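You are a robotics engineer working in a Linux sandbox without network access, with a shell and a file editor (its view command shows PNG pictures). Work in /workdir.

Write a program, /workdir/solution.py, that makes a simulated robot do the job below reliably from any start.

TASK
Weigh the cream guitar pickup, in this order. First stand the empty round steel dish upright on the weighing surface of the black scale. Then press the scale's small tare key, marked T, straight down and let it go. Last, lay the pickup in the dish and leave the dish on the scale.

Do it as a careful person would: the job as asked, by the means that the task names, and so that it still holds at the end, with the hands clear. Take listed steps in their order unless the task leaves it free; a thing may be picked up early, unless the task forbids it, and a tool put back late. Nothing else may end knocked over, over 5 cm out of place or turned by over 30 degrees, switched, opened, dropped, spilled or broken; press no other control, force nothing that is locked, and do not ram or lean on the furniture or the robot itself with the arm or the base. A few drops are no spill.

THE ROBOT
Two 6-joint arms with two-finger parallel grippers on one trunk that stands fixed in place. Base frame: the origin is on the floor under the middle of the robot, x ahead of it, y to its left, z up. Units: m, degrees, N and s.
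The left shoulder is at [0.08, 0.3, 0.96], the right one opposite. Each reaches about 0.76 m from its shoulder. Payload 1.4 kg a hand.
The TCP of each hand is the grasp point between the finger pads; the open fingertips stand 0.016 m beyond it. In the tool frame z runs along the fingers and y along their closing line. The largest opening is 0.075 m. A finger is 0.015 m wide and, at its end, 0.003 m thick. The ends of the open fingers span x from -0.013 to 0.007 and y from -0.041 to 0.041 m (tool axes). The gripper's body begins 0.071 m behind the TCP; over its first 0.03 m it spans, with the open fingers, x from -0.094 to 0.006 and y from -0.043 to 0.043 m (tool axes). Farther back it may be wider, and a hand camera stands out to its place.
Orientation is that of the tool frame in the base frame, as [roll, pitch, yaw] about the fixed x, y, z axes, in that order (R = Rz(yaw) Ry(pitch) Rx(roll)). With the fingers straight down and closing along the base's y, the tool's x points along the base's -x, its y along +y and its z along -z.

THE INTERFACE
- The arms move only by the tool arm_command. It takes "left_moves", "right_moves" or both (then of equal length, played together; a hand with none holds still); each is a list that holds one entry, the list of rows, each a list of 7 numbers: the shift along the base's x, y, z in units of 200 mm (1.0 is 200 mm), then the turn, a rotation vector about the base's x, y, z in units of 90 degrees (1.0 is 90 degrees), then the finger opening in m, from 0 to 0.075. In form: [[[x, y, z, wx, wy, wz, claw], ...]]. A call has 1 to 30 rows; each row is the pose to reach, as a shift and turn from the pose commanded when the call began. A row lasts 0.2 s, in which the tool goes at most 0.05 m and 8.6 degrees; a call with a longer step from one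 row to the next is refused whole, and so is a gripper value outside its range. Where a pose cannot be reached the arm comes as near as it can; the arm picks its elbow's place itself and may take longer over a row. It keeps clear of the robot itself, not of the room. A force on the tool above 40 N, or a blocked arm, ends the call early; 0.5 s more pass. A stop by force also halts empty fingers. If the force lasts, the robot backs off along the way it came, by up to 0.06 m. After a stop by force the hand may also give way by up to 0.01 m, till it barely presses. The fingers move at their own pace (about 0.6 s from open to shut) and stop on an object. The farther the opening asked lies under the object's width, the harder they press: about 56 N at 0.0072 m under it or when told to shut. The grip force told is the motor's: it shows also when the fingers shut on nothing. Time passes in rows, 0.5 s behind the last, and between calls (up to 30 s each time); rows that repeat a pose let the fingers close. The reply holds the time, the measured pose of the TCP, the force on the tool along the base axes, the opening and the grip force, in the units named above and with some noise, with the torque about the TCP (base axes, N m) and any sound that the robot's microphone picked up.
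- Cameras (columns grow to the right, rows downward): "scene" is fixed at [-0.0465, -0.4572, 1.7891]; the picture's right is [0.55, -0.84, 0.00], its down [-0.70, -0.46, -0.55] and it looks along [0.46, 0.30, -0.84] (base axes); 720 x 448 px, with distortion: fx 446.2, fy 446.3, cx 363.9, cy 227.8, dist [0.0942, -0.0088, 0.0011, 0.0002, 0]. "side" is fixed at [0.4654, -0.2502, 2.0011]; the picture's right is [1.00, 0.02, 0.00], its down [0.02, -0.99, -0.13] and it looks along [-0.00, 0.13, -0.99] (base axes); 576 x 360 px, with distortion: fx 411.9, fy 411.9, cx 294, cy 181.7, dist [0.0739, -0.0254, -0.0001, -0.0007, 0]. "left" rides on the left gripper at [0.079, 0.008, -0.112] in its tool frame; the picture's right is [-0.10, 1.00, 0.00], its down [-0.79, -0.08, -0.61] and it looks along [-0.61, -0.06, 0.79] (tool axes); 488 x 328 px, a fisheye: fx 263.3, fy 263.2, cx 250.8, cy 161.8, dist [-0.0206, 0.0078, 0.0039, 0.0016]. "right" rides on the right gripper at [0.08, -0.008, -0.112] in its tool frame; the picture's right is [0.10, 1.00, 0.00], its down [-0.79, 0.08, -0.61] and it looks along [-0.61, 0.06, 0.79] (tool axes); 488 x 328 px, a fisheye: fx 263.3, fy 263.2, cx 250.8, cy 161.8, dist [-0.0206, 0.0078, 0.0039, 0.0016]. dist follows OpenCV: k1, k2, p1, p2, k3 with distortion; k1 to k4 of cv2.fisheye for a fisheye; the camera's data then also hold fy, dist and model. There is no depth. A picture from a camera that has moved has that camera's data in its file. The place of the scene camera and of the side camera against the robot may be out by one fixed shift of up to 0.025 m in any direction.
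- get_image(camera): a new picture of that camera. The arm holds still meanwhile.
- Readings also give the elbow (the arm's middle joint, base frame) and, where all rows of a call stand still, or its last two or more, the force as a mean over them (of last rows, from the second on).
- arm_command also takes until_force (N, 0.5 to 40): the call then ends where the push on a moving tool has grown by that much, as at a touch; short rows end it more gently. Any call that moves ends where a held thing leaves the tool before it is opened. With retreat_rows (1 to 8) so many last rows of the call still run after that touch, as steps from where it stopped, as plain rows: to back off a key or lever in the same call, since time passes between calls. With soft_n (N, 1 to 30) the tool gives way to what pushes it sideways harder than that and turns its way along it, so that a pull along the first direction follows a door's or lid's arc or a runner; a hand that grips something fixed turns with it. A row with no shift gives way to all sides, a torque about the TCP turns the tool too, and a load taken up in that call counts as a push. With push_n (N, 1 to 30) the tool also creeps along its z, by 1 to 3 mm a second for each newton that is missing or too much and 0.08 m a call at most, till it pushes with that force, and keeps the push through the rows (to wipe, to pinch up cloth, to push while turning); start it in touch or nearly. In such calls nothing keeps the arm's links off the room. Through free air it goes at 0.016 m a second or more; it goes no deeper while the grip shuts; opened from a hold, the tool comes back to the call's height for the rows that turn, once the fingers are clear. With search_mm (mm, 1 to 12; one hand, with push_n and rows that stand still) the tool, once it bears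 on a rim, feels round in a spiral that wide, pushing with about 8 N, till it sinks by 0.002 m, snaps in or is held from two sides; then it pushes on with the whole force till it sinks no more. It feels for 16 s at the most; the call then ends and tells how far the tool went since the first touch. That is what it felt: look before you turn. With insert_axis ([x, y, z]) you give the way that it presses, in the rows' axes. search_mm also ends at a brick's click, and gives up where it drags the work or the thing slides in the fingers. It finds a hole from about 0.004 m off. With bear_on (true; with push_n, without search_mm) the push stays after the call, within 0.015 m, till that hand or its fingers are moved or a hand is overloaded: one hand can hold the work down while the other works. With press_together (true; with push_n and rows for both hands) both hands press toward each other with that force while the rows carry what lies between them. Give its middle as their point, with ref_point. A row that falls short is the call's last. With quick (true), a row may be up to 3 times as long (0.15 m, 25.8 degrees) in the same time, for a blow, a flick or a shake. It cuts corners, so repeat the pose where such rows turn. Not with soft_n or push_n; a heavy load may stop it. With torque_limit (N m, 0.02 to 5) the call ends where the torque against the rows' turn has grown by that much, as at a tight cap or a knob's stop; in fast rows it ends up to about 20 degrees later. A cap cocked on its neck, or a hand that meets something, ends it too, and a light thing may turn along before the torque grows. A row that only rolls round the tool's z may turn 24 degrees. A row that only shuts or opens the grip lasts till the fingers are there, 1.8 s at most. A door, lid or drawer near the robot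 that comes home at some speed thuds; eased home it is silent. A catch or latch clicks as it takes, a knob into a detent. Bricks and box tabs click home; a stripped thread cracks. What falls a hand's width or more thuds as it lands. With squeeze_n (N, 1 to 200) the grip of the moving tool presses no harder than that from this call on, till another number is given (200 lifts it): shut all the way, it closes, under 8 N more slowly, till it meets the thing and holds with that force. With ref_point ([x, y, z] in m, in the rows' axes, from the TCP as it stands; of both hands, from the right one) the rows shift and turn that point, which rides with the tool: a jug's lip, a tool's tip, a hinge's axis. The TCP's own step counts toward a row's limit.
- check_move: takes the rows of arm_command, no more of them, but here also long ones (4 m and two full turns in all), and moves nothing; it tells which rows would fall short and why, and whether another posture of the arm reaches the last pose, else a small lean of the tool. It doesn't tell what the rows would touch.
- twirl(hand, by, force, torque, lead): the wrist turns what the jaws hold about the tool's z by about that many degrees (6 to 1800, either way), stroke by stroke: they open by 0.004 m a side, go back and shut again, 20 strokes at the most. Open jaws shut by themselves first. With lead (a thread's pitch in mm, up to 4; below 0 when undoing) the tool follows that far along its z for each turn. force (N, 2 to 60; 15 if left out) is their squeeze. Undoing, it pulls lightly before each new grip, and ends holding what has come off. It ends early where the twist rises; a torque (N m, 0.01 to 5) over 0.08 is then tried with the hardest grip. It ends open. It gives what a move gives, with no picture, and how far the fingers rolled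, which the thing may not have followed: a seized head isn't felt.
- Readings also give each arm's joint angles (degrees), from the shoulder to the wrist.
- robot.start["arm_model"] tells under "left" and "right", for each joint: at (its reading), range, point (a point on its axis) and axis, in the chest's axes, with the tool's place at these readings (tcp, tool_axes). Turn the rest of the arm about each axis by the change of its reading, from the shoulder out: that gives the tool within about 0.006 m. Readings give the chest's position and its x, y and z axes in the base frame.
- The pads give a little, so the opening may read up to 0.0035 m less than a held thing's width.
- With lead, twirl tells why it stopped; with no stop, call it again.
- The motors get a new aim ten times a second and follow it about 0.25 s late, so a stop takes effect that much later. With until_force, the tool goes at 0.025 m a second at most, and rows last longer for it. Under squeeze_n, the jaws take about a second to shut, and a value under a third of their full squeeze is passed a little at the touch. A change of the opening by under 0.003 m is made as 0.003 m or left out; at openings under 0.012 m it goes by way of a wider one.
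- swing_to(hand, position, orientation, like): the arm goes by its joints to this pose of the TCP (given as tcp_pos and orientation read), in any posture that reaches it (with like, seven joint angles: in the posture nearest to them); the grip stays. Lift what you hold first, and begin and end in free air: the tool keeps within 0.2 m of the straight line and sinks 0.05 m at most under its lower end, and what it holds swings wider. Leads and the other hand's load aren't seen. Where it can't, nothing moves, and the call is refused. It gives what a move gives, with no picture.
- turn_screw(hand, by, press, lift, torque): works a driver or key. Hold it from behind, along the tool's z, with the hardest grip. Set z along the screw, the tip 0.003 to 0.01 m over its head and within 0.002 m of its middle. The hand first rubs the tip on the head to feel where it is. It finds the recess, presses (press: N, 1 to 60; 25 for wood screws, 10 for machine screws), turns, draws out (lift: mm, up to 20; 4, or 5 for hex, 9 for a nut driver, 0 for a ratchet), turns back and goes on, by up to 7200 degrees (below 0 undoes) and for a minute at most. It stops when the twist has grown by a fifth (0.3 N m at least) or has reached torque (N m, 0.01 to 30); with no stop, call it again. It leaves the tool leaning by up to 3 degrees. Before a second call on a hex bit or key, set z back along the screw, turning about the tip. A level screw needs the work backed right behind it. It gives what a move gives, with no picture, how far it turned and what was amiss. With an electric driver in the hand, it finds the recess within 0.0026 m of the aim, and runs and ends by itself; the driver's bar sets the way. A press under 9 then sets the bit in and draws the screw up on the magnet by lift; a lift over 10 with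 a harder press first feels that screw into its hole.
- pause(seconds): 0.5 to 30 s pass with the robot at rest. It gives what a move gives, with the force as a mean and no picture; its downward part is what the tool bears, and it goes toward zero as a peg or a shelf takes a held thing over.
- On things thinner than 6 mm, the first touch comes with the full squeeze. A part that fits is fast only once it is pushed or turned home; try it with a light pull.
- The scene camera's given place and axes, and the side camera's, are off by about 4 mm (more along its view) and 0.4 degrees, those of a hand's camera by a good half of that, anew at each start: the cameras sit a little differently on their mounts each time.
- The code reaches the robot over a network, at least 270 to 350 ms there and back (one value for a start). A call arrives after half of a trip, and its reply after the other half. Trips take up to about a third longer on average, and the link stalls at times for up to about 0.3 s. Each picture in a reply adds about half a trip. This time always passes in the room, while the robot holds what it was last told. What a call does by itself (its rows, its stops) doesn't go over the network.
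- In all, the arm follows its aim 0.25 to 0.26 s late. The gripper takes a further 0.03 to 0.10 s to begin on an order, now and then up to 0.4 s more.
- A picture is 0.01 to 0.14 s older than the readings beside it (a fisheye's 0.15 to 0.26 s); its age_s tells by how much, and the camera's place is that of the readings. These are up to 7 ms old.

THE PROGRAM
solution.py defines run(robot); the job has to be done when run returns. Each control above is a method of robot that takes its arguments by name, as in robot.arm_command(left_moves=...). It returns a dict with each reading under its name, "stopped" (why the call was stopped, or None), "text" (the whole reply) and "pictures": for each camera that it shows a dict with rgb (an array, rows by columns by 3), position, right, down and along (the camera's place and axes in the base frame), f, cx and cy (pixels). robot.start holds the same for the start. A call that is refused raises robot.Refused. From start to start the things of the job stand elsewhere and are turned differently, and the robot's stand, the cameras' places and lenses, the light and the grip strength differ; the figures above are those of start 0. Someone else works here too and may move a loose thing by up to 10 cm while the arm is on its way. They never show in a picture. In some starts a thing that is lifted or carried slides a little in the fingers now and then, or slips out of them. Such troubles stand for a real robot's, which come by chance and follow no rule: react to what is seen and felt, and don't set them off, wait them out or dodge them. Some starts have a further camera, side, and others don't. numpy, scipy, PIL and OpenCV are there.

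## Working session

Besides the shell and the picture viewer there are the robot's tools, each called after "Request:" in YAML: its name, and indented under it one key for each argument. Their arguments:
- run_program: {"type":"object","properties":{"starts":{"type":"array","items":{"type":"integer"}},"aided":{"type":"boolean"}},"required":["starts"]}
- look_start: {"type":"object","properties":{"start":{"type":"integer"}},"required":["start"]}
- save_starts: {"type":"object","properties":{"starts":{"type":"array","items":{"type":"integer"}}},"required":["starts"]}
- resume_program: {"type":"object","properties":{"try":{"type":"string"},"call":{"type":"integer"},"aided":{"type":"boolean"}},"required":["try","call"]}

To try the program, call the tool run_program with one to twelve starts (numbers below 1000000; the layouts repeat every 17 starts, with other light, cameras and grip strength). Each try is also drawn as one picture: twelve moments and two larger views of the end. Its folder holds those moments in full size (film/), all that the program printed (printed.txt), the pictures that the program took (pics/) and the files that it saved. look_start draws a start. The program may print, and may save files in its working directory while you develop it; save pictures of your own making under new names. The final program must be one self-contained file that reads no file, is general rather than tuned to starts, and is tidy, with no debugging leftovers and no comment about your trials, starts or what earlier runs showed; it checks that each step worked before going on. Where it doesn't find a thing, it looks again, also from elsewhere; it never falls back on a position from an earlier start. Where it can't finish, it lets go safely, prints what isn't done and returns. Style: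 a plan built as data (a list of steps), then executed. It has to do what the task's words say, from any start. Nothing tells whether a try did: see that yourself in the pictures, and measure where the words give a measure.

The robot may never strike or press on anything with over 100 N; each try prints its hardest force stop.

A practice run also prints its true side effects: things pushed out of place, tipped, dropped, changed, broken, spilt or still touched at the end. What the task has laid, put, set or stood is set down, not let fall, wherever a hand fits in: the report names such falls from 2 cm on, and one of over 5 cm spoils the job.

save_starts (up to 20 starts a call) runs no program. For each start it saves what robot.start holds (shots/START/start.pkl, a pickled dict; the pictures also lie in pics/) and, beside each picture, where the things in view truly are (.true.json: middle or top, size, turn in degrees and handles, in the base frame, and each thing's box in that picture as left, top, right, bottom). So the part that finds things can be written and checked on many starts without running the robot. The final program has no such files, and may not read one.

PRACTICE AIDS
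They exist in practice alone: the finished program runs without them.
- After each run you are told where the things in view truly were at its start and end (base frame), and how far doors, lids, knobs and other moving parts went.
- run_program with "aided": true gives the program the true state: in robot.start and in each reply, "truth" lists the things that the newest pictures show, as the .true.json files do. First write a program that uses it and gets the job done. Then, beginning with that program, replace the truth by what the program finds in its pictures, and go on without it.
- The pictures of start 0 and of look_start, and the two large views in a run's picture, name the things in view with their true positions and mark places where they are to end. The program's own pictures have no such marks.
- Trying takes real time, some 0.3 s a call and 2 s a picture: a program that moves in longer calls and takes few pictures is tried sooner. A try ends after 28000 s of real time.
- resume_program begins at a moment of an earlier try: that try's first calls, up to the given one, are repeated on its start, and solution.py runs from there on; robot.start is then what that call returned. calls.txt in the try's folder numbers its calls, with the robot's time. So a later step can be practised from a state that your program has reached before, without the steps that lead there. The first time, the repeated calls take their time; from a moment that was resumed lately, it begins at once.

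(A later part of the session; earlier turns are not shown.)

```bash
cd /workdir; ls; ls dev; cat dev/p1_head.py
```

```text
dev
pics
runs
shots
solution.py
start0
view
cam.py
core0.py
err.pkl
errm.py
explore2.py
explore_head.py
fing.py
fing2.py
kin.py
mount.py
o1.py
o2.py
o3.py
p1_head.py
p2_vision.py
reach1.py
sfit.py
sheet.py
t_fixed.py
tri.py
"""Weigh the guitar pickup: dish onto the scale, press the tare key, pickup into the dish.

The fixed cameras give a first idea of where things are; the hand camera measures them.
The scale serves as a calibration target for the arm, whose readings are some degrees off.
Tool poses are chosen from candidates by reach and clearance. PLAN, at the end, lists the steps.
Lengths are in metres, angles in degrees; a thing's pose is that of the middle of its foot.
"""
import copy
from collections import namedtuple

import cv2
import numpy as np
from scipy.spatial.transform import Rotation

HAND = "right"
BENCH_HEIGHT = 0.90  # nominal; the calibration measures it

# The scale, with x from its display toward its back.
SCALE_HALF = np.array([0.110, 0.085])
SCALE_HEIGHT = 0.018
SCALE_CORNER = 0.020
DISPLAY_MIDDLE = np.array([-0.0861, 0.0, SCALE_HEIGHT])
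DISPLAY_HALF = np.array([0.01235, 0.0308])
KEY_TOP = np.array([-0.086, -0.055, SCALE_HEIGHT + 0.003])
PAN_MIDDLE = np.array([0.018, 0.0, SCALE_HEIGHT])

DISH_RIM, DISH_FLOOR, DISH_HEIGHT = 0.0735, 0.063, 0.042
DISH_FLARE = np.degrees(np.arctan2(DISH_RIM - DISH_FLOOR, DISH_HEIGHT))

PICKUP_HALF = np.array([0.034, 0.018])
PICKUP_HEIGHT = 0.018
POLE_PITCH = 0.0102

# The hand, in tool axes. A finger's y counts outward from its pad.
WIDE_OPEN = 0.075
FINGER_BACK = np.array([[0.007, 0.0023, 0.0134], [0.007, 0.0069, -0.0124], [0.007, 0.0253, -0.057]])
FINGER_FRONT = np.array([[-0.0077, 0.0, 0.0134], [-0.0481, 0.0, -0.045]])

UP = np.array([0.0, 0.0, 1.0])
X_AXIS, Y_AXIS = np.array([1.0, 0.0, 0.0]), np.array([0.0, 1.0, 0.0])
FINGERS_DOWN = np.diag([-1.0, 1.0, -1.0])


class Trouble(Exception):
    """A step did not work out."""


# ---------------------------------------------------------------- geometry

def unit(v):
    v = np.asarray(v, float)
    return v / np.maximum(np.linalg.norm(v, axis=-1, keepdims=True), 1e-12)


def turn(axis, degrees):
    """Rotation matrices about one axis, for one angle or an array of angles."""
    x, y, z = unit(axis)
    k = np.array([[0, -z, y], [z, 0, -x], [-y, x, 0]])
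    a = np.radians(degrees)[..., None, None]
    return np.eye(3) + np.sin(a) * k + (1 - np.cos(a)) * (k @ k)


def from_rotvec(degrees):
    return Rotation.from_rotvec(degrees, degrees=True).as_matrix()


def to_rotvec(R):
    return Rotation.from_matrix(R).as_rotvec(degrees=True)


def apply(R, v):
    return (R @ np.asarray(v, float)[..., None])[..., 0]


def transposed(R):
    return np.swapaxes(R, -1, -2)


def angle_about(axis, a, b):
    """The signed angle that turns a to b about the axis."""
    return np.degrees(np.arctan2(np.cross(a, b) @ axis, (a * b).sum(-1) - (a @ axis) * (b @ axis)))


def wrapped(degrees, period=360.0):
    return (degrees + period / 2) % period - period / 2


def flat_distance(a, b):
    return np.linalg.norm((a - b)[..., :2], axis=-1)


def grid(*axes):
    """Every combination of the given values, as one flat array for each axis."""
    return [values.ravel() for values in np.meshgrid(*(np.array(a, float) for a in axes), indexing="ij")]


class Pose(namedtuple("Pose", "p R")):
    """A position and an orientation, or arrays of them."""

    def __matmul__(self, other):
        return Pose(self.at(other.p), self.R @ other.R)

    def at(self, point):
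        return self.p + apply(self.R, point)

    def carry(self, points):
        """A whole set of points as each pose places it."""
        return self.p[..., None, :] + points @ transposed(self.R)

    def local(self, points):
        return (points - self.p) @ self.R

    def inverse(self):
        return Pose(-apply(transposed(self.R), self.p), transposed(self.R))

    def shifted(self, by):
        p = self.p + by
        return Pose(p, np.broadcast_to(self.R, p.shape + (3,)))

    def take(self, index):
        return Pose(self.p[index], self.R[index])

    @property
    def yaw(self):
        return np.degrees(np.arctan2(self.R[..., 1, 0], self.R[..., 0, 0]))

    @property
    def tilt(self):
        return np.degrees(np.arccos(np.clip(self.R[..., 2, 2], -1, 1)))


def standing(x, y, z, yaw):
    x, y, z, yaw = np.broadcast_arrays(x, y, z, yaw)
    return Pose(np.stack([x, y, z], -1).astype(float), turn(UP, yaw))


def offset(six):
    """The pose made of a shift and a rotation vector."""
    return Pose(six[..., :3], from_rotvec(six[..., 3:]))


class Chain:
    """Forward and inverse kinematics of the arm, for single poses or arrays of them."""

    def __init__(self, start):
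        model = start["arm_model"][HAND]
        chest, axes = np.array(start["chest position"]), np.array(start["chest axes"])
        used = [i for i, axis in enumerate(model["axis"]) if np.linalg.norm(axis) > 0.5]
        self.at = np.array(model["at"])[used]
        self.low, self.high = np.array(model["range"])[used].T
        self.points = chest + np.array(model["point"])[used] @ axes
        self.axes = unit(np.array(model["axis"])[used] @ axes)
        self.tool = Pose(chest + np.array(model["tcp"]) @ axes,
                         from_rotvec(to_rotvec((np.array(model["tool_axes"]) @ axes).T)))
        self.wrist = self.points[5] + self.axes[5] * ((self.points[4] - self.points[5]) @ self.axes[5])

    def bearing(self, point):
        """The direction in which a point lies from the arm's foot."""
        return angle_about(UP, X_AXIS, point - self.points[0])

    def links(self, q):
        """The motion of each link from the model's posture to the joint angles q."""
        moved = [Pose(np.zeros(3), np.eye(3))]
        for i, (point, axis) in enumerate(zip(self.points, self.axes)):
            step = turn(axis, q[..., i] - self.at[i])
            moved.append(moved[-1] @ Pose(point - apply(step, point), step))
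        return moved[1:]

    def forward(self, q):
        return self.links(q)[-1] @ self.tool

    def inverse(self, pose):
        """Joint angles for tool poses, and the degrees left to the nearest limit (below 0: out of reach)."""
        pt, ax = self.points, self.axes
        total = pose.R @ self.tool.R.T
        wrist = pose.p + apply(total, self.wrist - self.tool.p) - pt[0]
        swing = angle_about(ax[0], self.wrist - pt[0], wrist)
        back = turn(ax[0], -swing)
        total, wrist = back @ total, apply(back, wrist) + pt[0]
        along = apply(total, ax[5])
        rest = angle_about(ax[4], ax[1], ax[5])
        yaw = np.sign(rest) * np.degrees(np.arccos(np.clip(along @ ax[1], -1, 1))) - rest
        pitch = angle_about(ax[1], apply(turn(ax[4], yaw), ax[5]), along)
        pitched = turn(ax[1], pitch)
        roll = angle_about(ax[5], ax[4], apply(transposed(pitched @ turn(ax[4], yaw)) @ total, ax[4]))
        span = wrist - apply(pitched, self.wrist - pt[3]) - pt[1]
        upper, lower = pt[2] - pt[1], pt[3] - pt[2]
        u, v = np.linalg.norm(upper), np.linalg.norm(lower)
        cosine = ((span * span).sum(-1) - u * u - v * v) / (2 * u * v)
        bend, bent = np.degrees(np.arccos(np.clip(cosine, -1, 1))), angle_about(ax[1], upper, lower)
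        elbow = np.sign(bent) * bend - bent
        shoulder = angle_about(ax[1], upper + apply(turn(ax[1], elbow), lower), span)
        q = wrapped(self.at + np.stack([swing, shoulder, elbow, pitch - shoulder - elbow, yaw, roll], -1))
        spare = np.minimum(q - self.low, self.high - q).min(-1)
        return q, np.minimum(spare, np.where(cosine < 1, bend / 4, 1 - cosine - 1e-3))
```

```bash
cd /workdir; cat dev/p2_vision.py
```

```text
# ---------------------------------------------------------------- pictures

class Lens:
    """A camera's projection: a pinhole with distortion, or a fisheye."""

    def __init__(self, picture):
        self.focal = np.array([picture["f"], picture.get("fy", picture["f"])])
        self.middle = np.array([picture["cx"], picture["cy"]])
        self.dist = np.array(picture.get("dist", np.zeros(5)), float)
        self.fisheye = picture.get("model") == "fisheye"
        self.size = np.array(picture["rgb"].shape[1::-1])

    def pixels(self, points):
        """Where points given in the camera's axes appear."""
        x, y, z = np.moveaxis(points, -1, 0)
        k = self.dist
        if self.fisheye:
            r = np.hypot(x, y) + 1e-12
            a = np.arctan2(r, z)
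            gain = a * np.polyval([k[3], k[2], k[1], k[0], 1], a * a) / r
            u, v = x * gain, y * gain
        else:
            x, y = x / np.maximum(z, 1e-3), y / np.maximum(z, 1e-3)
            r2 = np.minimum(x * x + y * y, 2)
            gain = np.polyval([k[4], k[1], k[0], 1], r2)
            u = x * gain + 2 * k[2] * x * y + k[3] * (r2 + 2 * x * x)
            v = y * gain + 2 * k[3] * x * y + k[2] * (r2 + 2 * y * y)
        return np.stack([u, v], -1) * self.focal + self.middle


def given_pose(picture):
    axes = np.array([picture["right"], picture["down"], picture["along"]]).T
    return Pose(np.array(picture["position"]), from_rotvec(to_rotvec(axes)))


def sample(image, uv):
    """The image's values at an array of pixel positions; 0 outside it."""
    flat = np.clip(uv, -9, 9999).astype(np.float32).reshape(-1, uv.shape[-2], 2)
    return cv2.remap(image, flat, None, cv2.INTER_LINEAR).reshape(uv.shape[:-1] + image.shape[2:])


def blurred(image, sigma):
    return cv2.GaussianBlur(image, (0, 0), sigma)


class View:
    """A picture, the pose it was taken from, and the images that the searches work on."""

    def __init__(self, picture, pose=None):
        self.lens = Lens(picture)
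        self.pose = given_pose(picture) if pose is None else pose
        rgb = picture["rgb"].astype(np.float32)
        self.grey = blurred(rgb.mean(2), 0.6)
        self.cream = blurred(np.log(np.maximum(rgb[..., 0] + rgb[..., 1] - rgb[..., 2], 0) + 60), 0.6)
        smooth = blurred(np.log(rgb + 25), 0.8)
        gy, gx = np.gradient(smooth, axis=(0, 1))
        tensor = blurred(np.dstack([(gx * gx - gy * gy).mean(2), 2 * (gx * gy).mean(2),
                                    (gx * gx + gy * gy).mean(2)]), 0.8)
        strength = np.sqrt(tensor[..., 2:]) + 1e-6
        self.edges = tensor[..., :2] / (strength * (strength + 0.025))  # doubled direction, length 0 to 1
        self.free = cv2.erode((blurred(rgb.max(2), 1.0) > 4).astype(np.float32), np.ones((7, 7)),
                              borderType=cv2.BORDER_CONSTANT, borderValue=0)

    def project(self, points):
        return self.lens.pixels(self.pose.local(points))

    def hide(self, points):
        """Leave out what lies behind the convex body with these corners."""
        hull = cv2.convexHull(self.project(points).astype(np.int32))
        cv2.fillConvexPoly(self.free, hull, 0)
        cv2.polylines(self.free, [hull], True, 0, 9)

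    def sees(self, uv):
        return sample(self.free, uv) > 0.99


def maximise(score, x, spread, rounds=9, tries=160):
    """Climb a score that takes many parameter rows at once; returns the best row and its score."""
    rng = np.random.default_rng(0)
    best, shape = np.array(x, float), np.diag(np.array(spread, float))
    for _ in range(rounds):
        rows = np.vstack([best, best + rng.standard_normal((tries, len(best))) @ shape.T])
        values = score(rows)
        order = np.argsort(-values)
        best, top = rows[order[0]], values[order[0]]
        good = rows[order[:tries // 10]] - best
        shape = np.linalg.cholesky(0.7 * good.T @ good / len(good) + 0.1 * shape @ shape.T)
    return best, top


def peaks(values, radius, count):
    """Indices of the highest local maxima of a 2D array."""
    values = values.astype(np.float32)
    local = (values >= cv2.dilate(values, np.ones((2 * radius + 1,) * 2))) & (values > 0)
    return sorted(map(tuple, np.argwhere(local)), key=lambda i: -values[i])[:count]


def area(middle, half, step, z):
    """A level, square grid of points."""
    steps = np.arange(-half, half + step / 2, step)
    x, y = np.meshgrid(middle[0] + steps, middle[1] + steps)
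    return np.stack([x, y, np.full_like(x, z)], -1)


def box_distance(points, half, corner=0.0):
    """Signed distance from a box about the origin, in as many dimensions as half has."""
    d = np.abs(points[..., :len(half)]) - half + corner
    return np.linalg.norm(np.maximum(d, 0), axis=-1) + np.minimum(d.max(-1), 0) - corner


class Pattern:
    """The light and dark of a thing's flat top, round one light patch (the anchor)."""

    def __init__(self, points, shades, weights, anchor, period):
        used = weights > 0
        self.points, self.shades, self.weights = points[used], shades[used], weights[used] / weights.sum()
        self.anchor, self.period = anchor, period

    def score(self, view, poses):
        """Correlation with the picture for each pose, lowered where much is hidden or pale."""
        uv = view.project(poses.carry(self.points))
        w = self.weights * view.sees(uv)
        seen = w.sum(-1)
        w = w / (seen[..., None] + 1e-9)
        a, b = (v - (w * v).sum(-1, keepdims=True) for v in (sample(view.cream, uv), self.shades))
        spread = ((w * a * a).sum(-1) + 0.04 ** 2) * ((w * b * b).sum(-1) + 0.03 ** 2)
        return (w * a * b).sum(-1) / np.sqrt(spread) * np.minimum(1, seen / 0.7)

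    def find(self, view, middle, half, z):
        """(score, pose) of the likely places within a square, best first, for a thing standing at height z."""
        points = area(middle, half, 0.003, z + self.anchor[2])
        uv = view.project(points)
        seen, shade = view.sees(uv).astype(np.float32), sample(view.cream, uv)
        inner, outer = (blurred(shade * seen, s) / (blurred(seen, s) + 1e-6) for s in (3.5, 10))

        def poses(rows):
            placed = standing(rows[..., 0], rows[..., 1], z, rows[..., 2])
            return placed.shifted(-apply(placed.R, self.anchor * [1, 1, 0]))

        found = []
        for i in peaks((inner - outer - 0.03) * seen, 7, 4 + int(30 * half)):
            rows = np.stack(grid(points[i][0] + [-0.007, 0, 0.007], points[i][1] + [-0.007, 0, 0.007],
                                 np.arange(0, self.period, 12)), -1)
            values = self.score(view, poses(rows))
            if values.max() > 0.35:
                best, value = maximise(lambda r: self.score(view, poses(r)), rows[values.argmax()],
                                       [0.004, 0.004, 6], rounds=7, tries=80)
                found.append((value, poses(best)))
        return sorted(found, key=lambda hit: -hit[0])


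def scale_pattern(laden):
    """A pale display on a black slab; when laden, without the part that the dish may hide."""
    points = area([0, 0], 0.126, 0.006, SCALE_HEIGHT).reshape(-1, 3)
    body = box_distance(points, SCALE_HALF, SCALE_CORNER)
    display = box_distance(points - DISPLAY_MIDDLE, DISPLAY_HALF)
    shades = np.where(display < 0, 1.0, np.where(body < 0, 0.0, 0.5))
    weights = np.where(display < 0.012, 8.0, 1.0) * (body < 0.016)
    if laden:
        weights *= points[:, 0] < DISPLAY_MIDDLE[0] + 0.028
    return Pattern(points, shades, weights, DISPLAY_MIDDLE, 360)


def pickup_pattern():
    """Two cream bobbins side by side, each with six dark poles."""
    half = PICKUP_HALF[1] / 2
    x, y = grid((np.arange(-12, 12) + 0.5) * POLE_PITCH / 3, (np.arange(-8, 8) + 0.5) * half / 2.5)
    points = np.stack([x, y, np.full_like(x, PICKUP_HEIGHT)], -1)
    bobbin = box_distance(np.stack([x, np.abs(y) - half], -1), np.array([PICKUP_HALF[0], half]), half)
    pole = (np.abs(x) < 3 * POLE_PITCH) & (np.hypot(x % POLE_PITCH - POLE_PITCH / 2, np.abs(y) - half) < 0.002)
    shades = np.where(pole, 0.4, np.clip(0.5 - bobbin / 0.002, 0, 1))
    shades[(np.abs(y) < half / 2) & (np.abs(x) < PICKUP_HALF[0] - half)] = 1.0
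    return Pattern(points, shades, 1.0 * (bobbin < 0.007), np.array([0, 0, PICKUP_HEIGHT]), 180)


def ring(radius, z, count):
    a = np.linspace(0, 2 * np.pi, count, endpoint=False)
    return np.stack([radius * np.cos(a), radius * np.sin(a), np.full(count, z)], -1)


class DishOutline:
    """The dish is known by two circles: its rim, and the edge of its floor."""

    @staticmethod
    def score(view, poses, count=48):
        """How well edges in the picture run along the two circles, for each pose."""
        eye = poses.inverse().at(view.pose.p)[..., None, :]
        total = weight = 0
        for radius, z in ((DISH_RIM, DISH_HEIGHT - 0.001), (DISH_FLOOR, 0.002)):
            points = ring(radius, z, count)
            uv = view.project(poses.carry(points))
            tx, ty = np.moveaxis(unit(np.roll(uv, -1, -2) - np.roll(uv, 1, -2)), -1, 0)
            edge = sample(view.edges, uv)
            seen = view.sees(uv)
            if radius < DISH_RIM:
                at_rim = points + (eye - points) * (DISH_HEIGHT - z) / np.maximum(eye[..., 2:] - z, 1e-3)
                seen &= np.linalg.norm(at_rim[..., :2], axis=-1) < DISH_RIM - 0.003
            total = total + (seen * (edge[..., 0] * (ty * ty - tx * tx) - edge[..., 1] * 2 * tx * ty)).sum(-1)
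            weight = weight + seen.sum(-1)
        return total / np.maximum(weight, 1.1 * count)

    def find(self, view, middle, half, z):
        """(score, pose) of the likely places within a square, best first, for a dish standing at height z."""
        points = area(middle, half, 0.003 if view.lens.fisheye else 0.005, z)
        values = np.array([self.score(view, standing(*row.T, 0), 24) for row in points])
        found = []
        for i in peaks(values, 5, 4):
            best, value = maximise(lambda r: self.score(view, standing(r[:, 0], r[:, 1], z, 0)),
                                   points[i][:2], [0.004, 0.004], rounds=5, tries=60)
            found.append((value, standing(*best, z, 0)))
        return sorted(found, key=lambda hit: -hit[0])


SCALE, LADEN_SCALE, PICKUP, DISH = scale_pattern(False), scale_pattern(True), pickup_pattern(), DishOutline()
```

```bash
cd /workdir; cat dev/sfit.py; cat dev/fing2.py; cat dev/errm.py
```

```text
import pickle,copy; from cam import *; from sheet import sheet
from scipy.optimize import least_squares
from scipy.ndimage import map_coordinates
def finger_mask(gap):
    m=np.zeros((328,488),np.uint8); g=gap/.075
    L=np.array([[253,128],[243,160],[195,210],[184,246]])*(1-g)+np.array([[186,124],[160,161],[102,203],[82,243]])*g
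    R=np.array([[253,128],[266,165],[317,230],[321,247]])*(1-g)+np.array([[318,135],[341,171],[402,230],[407,243]])*g
    cv2.fillPoly(m,[np.vstack([L,[[L[0,0]-12,250]]]).astype(np.int32),np.vstack([R,[[R[0,0]-8,280],[R[0,0]-6,150]]]).astype(np.int32)],1); m[238:,80:410]=1
    return cv2.dilate(m,np.ones((11,11),np.uint8))
def model(m):
    dx,dw,dh,r,a,b=m
    P=[];N=[];K=[]
    for t in np.linspace(-.9,.9,12):
        for s in (-1,1): P.append([dx+s*dh,t*dw,0]);N.append([s,0,0]);K.append(0)
    for t in np.linspace(-.75,.75,6):
        for s in (-1,1): P.append([dx+t*dh,s*dw,0]);N.append([0,s,0]);K.append(0)
    for t in np.linspace(-1,1,14):
        for s in (-1,1):
            P.append([s*a,t*(b-r),0]);N.append([s,0,0]);K.append(1);P.append([t*(a-r),s*b,0]);N.append([0,s,0]);K.append(1)
    for sx in (-1,1):
        for sy in (-1,1):
            for t in np.radians([22,45,68]):
                P.append([sx*(a-r+r*np.cos(t)),sy*(b-r+r*np.sin(t)),0]);N.append([sx*np.cos(t),sy*np.sin(t),0]);K.append(1)
    return np.array(P),np.array(N,float),np.array(K)
def moved(c,x):
    c=copy.copy(c); c.p=c.p+x[:3]; c.R=Rot.from_rotvec(x[3:]).as_matrix()@c.R; return c
def measure(c,G,mask,P,N,K,W):
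    uv=c.project(P); T=np.cross([0,0,1],N); t=c.project(P+1e-3*T)-uv; t/=np.linalg.norm(t,axis=1)[:,None]
    n=np.c_[-t[:,1],t[:,0]]; n*=np.sign(((c.project(P+1e-3*N)-uv)*n).sum(1))[:,None]
    s=np.arange(-W,W+.01,.25); S=uv[:,None]+s[None,:,None]*n[:,None]
    pr=sum(map_coordinates(G,[(S+k*t[:,None])[...,1],(S+k*t[:,None])[...,0]],order=1,mode='nearest') for k in (-1.5,0,1.5))/3
    g=np.gradient(pr,axis=1)*4*np.where(K==0,-1,1)[:,None]
    g=cv2.GaussianBlur(g,(0,0),2,sigmaY=.01)
    i=g.argmax(1); ok=(g.max(1)>4)&(i>0)&(i<len(s)-1)
    q=uv+s[i][:,None]*n
    ok&=(q[:,0]>3)&(q[:,0]<484)&(q[:,1]>3)&(q[:,1]<324)
    ok&=mask[np.clip(q[:,1].astype(int),0,327),np.clip(q[:,0].astype(int),0,487)]==0
    ok&=(K==0)|(((P-c.p)*N).sum(1)>0.01)
    return q,n,ok
def init(c,ctr):
    o=c.ortho(ctr[0]-.15,ctr[0]-.02,ctr[1]-.08,ctr[1]+.08,.918,.001).astype(np.float32)
    v=o[...,1]; t=np.zeros((80,40),np.float32); t[10:70,8:32]=1
    r=cv2.matchTemplate(v,t,cv2.TM_CCOEFF_NORMED); y,x=np.unravel_index(r.argmax(),r.shape)
    return np.array([-.086-(-.15+(x+20)*.001),0-(.08-(y+40)*.001),0,0,0,0])
def fit(c,ctr,m,gap=.075,x=None):
    G=cv2.GaussianBlur(c.rgb.astype(np.float32).mean(2),(0,0),.6); mask=finger_mask(gap)
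    P,N,K=model(m); P=P+ctr
    if x is None: x=init(c,ctr)
    for W,only in ((6,1),(4,1),(16,0),(10,0),(5,0),(3,0),(2,0)):
        q,n,ok=measure(moved(c,x),G,mask,P,N,K,W)
        if only: ok&=K==0
        f=lambda x:np.r_[((moved(c,x).project(P)-q)*n).sum(1)[ok],x[:3]/.03,x[3:]/.1]
        x=least_squares(f,x,loss='cauchy',f_scale=max(.5,W/6),x_scale=[.01]*3+[.05]*3).x
    return x,q,n,ok,np.std(f(x)[:-6])
if __name__=='__main__':
    L=pickle.load(open('../runs/002_start0/log.pkl','rb')); ctr=np.array([.59,.03,.918])
    m=np.array([-.086,.030,.012,.02,.11,.085]); cs=[Cam(L[i][2]['pictures']['right']) for i in (3,4,5,6,7,8)]
    for it in range(2):
        F=[fit(c,ctr,m) for c in cs]
        def f(v):
            P=model(np.r_[v[:4],.11,.085])[0]+ctr
            return np.concatenate([((moved(c,v[4+6*i:10+6*i]).project(P)-F[i][1])*F[i][2]).sum(1)[F[i][3]] for i,c in enumerate(cs)])
        v=least_squares(f,np.r_[m[:4],np.concatenate([a[0] for a in F])],loss='cauchy',f_scale=.5,x_scale=.01).x; m[:4]=v[:4]; print(m)
    ims=[]
    for c,a,i in zip(cs,F,(3,4,5,6,7,8)):
        x=a[0]; tcp=np.array(L[i][3]['right_tcp_pos']); e=Rot.from_rotvec(x[3:]).apply(tcp-c.p)+c.p+x[:3]-tcp
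        print(np.round(e*1e3,1),np.round(np.degrees(x[3:]),2),a[3].sum(),round(a[4],2))
        o=moved(c,x).ortho(0.46,0.72,-0.08,0.14,0.918,0.0004)[...,::-1].copy()
        for p in model(m)[0]+ctr: cv2.circle(o,(int((p[0]-.46)/.0004+.5),int((.14-p[1])/.0004+.5)),1,(0,255,0),-1)
        cv2.circle(o,(int((.504-.46)/.0004),int((.14+.025)/.0004)),2,(0,0,255),-1); ims.append(o)
    sheet(ims,'../view/s.png',3,1,0.7)
from sfit import *
np.set_printoptions(linewidth=200,suppress=True,precision=4)
M=Rot.from_matrix(np.array([[0.0976,0.9952,-0.0003],[-0.787,0.077,-0.6122],[-0.6093,0.06,0.7907]]).T).as_matrix(); c0=np.array([.07945,-.0078,-.1121])
def model(m,gap=.075):
    y0,y1,y2,x3,x4,zt,z1=m; P=[];T=[];N=[]
    for s in (-1,1):
        V=np.array([[.007,y0,zt],[.007,y1,z1],[.007,y2,-.057],[x3,0,zt],[x4,0,-.045]]); V[:,1]=s*(V[:,1]+gap/2)
        for a,b,ts,o in ((0,1,np.linspace(.15,.85,6),s),(1,2,np.linspace(.1,.8,6),s),(3,4,np.linspace(.1,.7,8),-s)):
            for t in ts: P.append(V[a]+t*(V[b]-V[a])); T.append(V[b]-V[a]); N.append([0,o,0])
        for dy in (.0007,.0015): P.append([.007,s*(gap/2+dy),zt]); T.append([0,.01,0]); N.append([0,0,1])
    return np.array(P),np.array(T),np.array(N,float)
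def meas(c,G,P,T,N,W):
    uv=c.project(P); t=c.project(P+1e-2*T)-uv; t/=np.linalg.norm(t,axis=1)[:,None]
    n=np.c_[-t[:,1],t[:,0]]; n*=np.sign(((c.project(P+1e-3*N)-uv)*n).sum(1))[:,None]
    s=np.arange(-W,W+.01,.25); S=uv[:,None]+s[None,:,None]*n[:,None]
    pr=sum(map_coordinates(G,[(S+k*t[:,None])[...,1],(S+k*t[:,None])[...,0]],order=1,mode='nearest') for k in (-1,0,1))/3
    g=cv2.GaussianBlur(np.gradient(pr,axis=1)*4,(0,0),2,sigmaY=.01); i=g.argmax(1)
    return uv+s[i][:,None]*n,n,(g.max(1)>4)&(i>0)&(i<len(s)-1)
cs=[]
import glob
for s in range(57):
    try: d=pickle.load(open(f'../shots/{s}/start.pkl','rb'))
    except Exception: continue
    c=Cam(d['pictures']['right']); c.p=c0; c.R=M; cs.append((c,cv2.GaussianBlur(c.rgb.astype(np.float32).mean(2),(0,0),.6)))
print(len(cs),{tuple(c.f)+tuple(c.c) for c,_ in cs})

from scipy.sparse import lil_matrix
m=np.array([.002,.007,.024,-.007,-.055,.016,-.015]); n=len(cs); X=np.zeros((n,6)); sig=np.array([.0015]*3+[.003]*3)
for W in (8,6,4,3,2):
    P,T,N=model(m); E=[meas(moved(c,x),G,P,T,N,W) for (c,G),x in zip(cs,X)]; k=len(P)
    def r(P,i,x): return ((moved(cs[i][0],x).project(P)-E[i][0])*E[i][1]).sum(1)*E[i][2]
    def f(v):
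        P=model(v[:7])[0]; X=v[7:].reshape(n,6); o=[]
        for i in range(n):
            e=r(P,i,X[i])/.5; o.append(np.r_[np.sign(e)*np.sqrt(np.log1p(e*e)),X[i]/sig])
        return np.concatenate(o)
    S=lil_matrix((n*(k+6),7+6*n)); S[:,:7]=1
    for i in range(n): S[i*(k+6):(i+1)*(k+6),7+6*i:13+6*i]=1
    v=least_squares(f,np.r_[m,X.ravel()],jac_sparsity=S,x_scale=np.r_[[.001]*7,np.tile(sig,n)],diff_step=None,max_nfev=40).x; m=v[:7]; X=v[7:].reshape(n,6)
    P=model(m)[0]; R=np.array([np.where(E[i][2],r(P,i,X[i]),np.nan) for i in range(n)])
    print(m,'mean',X.mean(0)*1e3,'sd',X.std(0)*1e3,'res',np.nanmedian(np.abs(R)),np.isfinite(R).sum()/n)
print(np.round(np.nanmedian(R,0),1))
ims=[]
for i in (0,5,13,20,33,41):
    im=cv2.resize((255*(cs[i][0].rgb[100:260,70:420,::-1]/255.)**.5).astype(np.uint8),None,fx=2.5,fy=2.5,interpolation=cv2.INTER_CUBIC)
    for u in moved(cs[i][0],X[i]).project(P): cv2.circle(im,(int((u[0]-69.5)*2.5),int((u[1]-99.5)*2.5)),1,(0,255,0),-1)
    ims.append(im)
sheet(ims,'../view/s.png',2)
from sfit import *; from core0 import Chain; import kin
np.set_printoptions(linewidth=200,suppress=True)
m=np.array([-.0861,.0308,.01235,.0201,.11,.085]); D={}
for s in (1,4,7,16):
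    L=pickle.load(open(f'../runs/003_start{s}/log.pkl','rb')); d,T=kin.load(s); ch=Chain(d,'right'); ctr=np.array(T['bench scale']['centre']); ctr[2]=.918
    rows=[]
    for tag,_,r,last in L:
        c=Cam(r['pictures']['right']); x,q,n,ok,sd=fit(c,ctr,m)
        p=np.array(last['right_tcp_pos']); R=Rot.from_euler('xyz',last['right_orientation'],degrees=True).as_matrix()
        W=Rot.from_rotvec(x[3:]).as_matrix(); pt=W@(p-c.p)+c.p+x[:3]
        q0,_=ch.inverse(p,R); q1,_=ch.inverse(pt,W@R)
        if sd<.5 and ok.sum()>50: rows.append(dict(q=q0,p=p,R=R,pt=pt,Rt=W@R,F=last['right_ft_force'],cp=R.T@(c.p-p)))
        if s in (1,): print(np.round((pt-p)*1e3,1),np.round(np.degrees(x[3:]),1),ok.sum(),round(sd,2),np.round(q0),np.round(q1-q0,1),np.round(R.T@(c.p-p)*1e3,1))
    D[s]=rows
pickle.dump(D,open('err.pkl','wb'))
for s,rows in D.items():
    ch=Chain(kin.load(s)[0],'right'); Q=np.array([r['q'] for r in rows]); Pt=np.array([r['pt'] for r in rows]); Rt=np.array([r['Rt'] for r in rows])
    def res(v):
        p,R=ch.forward(Q+v[:6]); p=p+R@v[6:9]*1e-3+v[9:12]*1e-3
        return np.c_[(Pt-p)*1e3,Rot.from_matrix(Rt@np.swapaxes(R,1,2)).as_rotvec(degrees=True)]
    v=least_squares(lambda v:np.r_[(res(v)*[1,1,1,4,4,4]).ravel(),v[:6]/2,v[6:9]/2,v[9:]/3],np.zeros(12)).x
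    print(s,len(rows),'raw mean',np.round(res(v*0).mean(0),1),'sd',np.round(res(v*0).std(0),2),'\n   fit',np.round(v,1),'res',np.round(res(v).std(0),2))
```

```bash
cd /workdir; cat dev/explore2.py; cat dev/kin.py | head -40; cat dev/t_fixed.py
```

```text
import pickle
def ori(p,tilt,roll,side=0):
    az=np.degrees(np.arctan2(p[1]+.3,p[0]-.06))
    return turn(UP,az)@turn([0,1,0],-tilt)@turn([1,0,0],side)@turn(UP,roll)@FINGERS_DOWN
class H:
    def __init__(s,robot):
        s.r=robot; s.last=robot.start; s.gap=0.075; s.log=[]; s.ch=Chain(robot.start,'right')
        s.T={o['name']:o for o in robot.start['truth']}
    def pose(s):
        return np.array(s.last['right_tcp_pos']),Rotation.from_euler('xyz',s.last['right_orientation'],degrees=True).as_matrix()
    def send(s,P,Rs,hold=1,**kw):
        p0,R0=s.pose()
        rows=[[*((p-p0)/.2),*(Rotation.from_matrix(R@R0.T).as_rotvec(degrees=True)/90),s.gap] for p,R in zip(P,Rs)]
        rows+=[rows[-1]]*hold
        s.last=s.r.arm_command(right_moves=[[[float(v) for v in r] for r in rows]],**kw)
        p1,R1=s.pose()
        extra=[l for l in s.last['text'].split('\n') if not l.startswith(('left_','right_','chest','time','right joints'))]
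        print('go',np.round(P[-1],3),'err',np.round((p1-P[-1])*1e3,1),np.round(Rotation.from_matrix(R1@Rs[-1].T).as_rotvec(degrees=True),1),'F',s.last['right_ft_force'],'gap',s.last['right_finger_gap'],s.last['stopped'],extra)
    def go(s,p,R=None,gap=None,hold=1,joint=True,step=.03,**kw):
        p0,R0=s.pose(); p=np.array(p,float)
        if R is None: R=R0
        if gap is not None: s.gap=gap
        q0,_=s.ch.inverse(p0,R0); q1,m=s.ch.inverse(p,R)
        n=int(min(29-hold,max(1,np.ceil(np.linalg.norm(p-p0)/step),np.ceil(Rotation.from_matrix(R@R0.T).magnitude()/np.radians(6)))))
        t=np.arange(1,n+1)[:,None]/n
        P,Rs=s.ch.forward(q0+t*(q1-q0))
        if not joint: P=p0+t*(p-p0)
        else: P[:,2]=np.maximum(P[:,2],p0[2]+t[:,0]*(p[2]-p0[2]))
        s.send(P,Rs,hold,**kw)
    def snap(s,tag,cams=('right',)):
        for c in cams:
            r=s.r.get_image(camera=c)
            s.log.append((tag,c,r,s.last))
    def save(s):
        pickle.dump(s.log,open('log.pkl','wb'))
import numpy as np, pickle, json
from scipy.spatial.transform import Rotation as Rot
from scipy.optimize import least_squares
def rot(axis, deg):
    return Rot.from_rotvec(np.asarray(axis,float)*np.radians(deg)).as_matrix()
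class Arm:
    def __init__(s, start, side):
        m=start['arm_model'][side]; c=np.array(start['chest position'])
        s.idx=[i for i in range(7) if np.linalg.norm(m['axis'][i])>0.5]
        s.at=np.array(m['at'])[s.idx]; s.rng=np.array(m['range'])[s.idx]
        s.pt=np.array(m['point'])[s.idx]+c; s.ax=np.array(m['axis'])[s.idx]; s.ax/=np.linalg.norm(s.ax,axis=1)[:,None]
        s.tcp=np.array(m['tcp'])+c; s.R=Rot.from_matrix(np.array(m['tool_axes']).T).as_matrix()
    def fk(s,q,full=False):
        R=np.eye(3); t=np.zeros(3); P=[];A=[]
        for i in range(6):
            P.append(R@s.pt[i]+t); A.append(R@s.ax[i])
            Ri=rot(s.ax[i],q[i]-s.at[i]); t=t+R@(s.pt[i]-Ri@s.pt[i]); R=R@Ri
        if full: return R@s.tcp+t,R@s.R,np.array(P),np.array(A)
        return R@s.tcp+t,R@s.R
    def ik(s,p,R,q0=None,it=60):
        q=np.array(s.at if q0 is None else q0,float)
        for k in range(it):
            pp,RR,P,A=s.fk(q,True)
            e=np.r_[p-pp,0.2*Rot.from_matrix(R@RR.T).as_rotvec()]
            if np.linalg.norm(e)<1e-4: break
            J=np.vstack([np.cross(A,pp-P).T,0.2*A.T])
            dq=np.degrees(np.linalg.solve(J.T@J+2e-4*np.eye(6),J.T@e))
            dq*=min(1,20/np.abs(dq).max())
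            q=np.clip(q+dq,s.rng[:,0],s.rng[:,1]); q[2]=max(q[2],16)
        return q,np.linalg.norm(e)
def load(s):
    d=pickle.load(open(f'/workdir/shots/{s}/start.pkl','rb'))
    T={}
    for c in d['pictures']:
        for o in json.load(open(f'/workdir/shots/{s}/pics/000_{c}.true.json'))['things']: T.setdefault(o['name'],o)
    return d,T
DOWN=np.diag([-1.,1,-1])
import time,sys,os
exec(open('p1_head.py').read()+open('p2_vision.py').read())
import kin
rows=[]
for s in range(int(sys.argv[1]),int(sys.argv[2])):
    if not os.path.exists(f'../shots/{s}/start.pkl'): continue
    d,T=kin.load(s); line=f'{s:3d}'
    for c in ('scene','side'):
        if c not in d['pictures']: continue
        v=View(d['pictures'][c]); t0=time.time()
        for nm,f in (('bench scale',SCALE),('cream humbucker pickup',PICKUP),('steel parts dish',DISH)):
            if nm not in T: T[nm]={'centre':np.array(T['bench scale pan']['top'])-[.018,0,0]}
            H=f.find(v,[.62,-.22],.42,.9); H=[h for h in H if .35<h[1].p[0]<.85]; tr=np.array(T[nm]['centre'])
            good=[h for h in H if flat_distance(h[1].p,tr)<.05]; bad=[h for h in H if flat_distance(h[1].p,tr)>=.05]
            g=good[0][0] if good else 0; b=bad[0][0] if bad else 0
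            line+=' | %.2f %.2f %2.0f%s'%(g,b,flat_distance(good[0][1].p,tr)*1e3 if good else -1,'*' if b>=g else ' ')
        line+=' %.1fs '%(time.time()-t0)
    print(line,flush=True)
```

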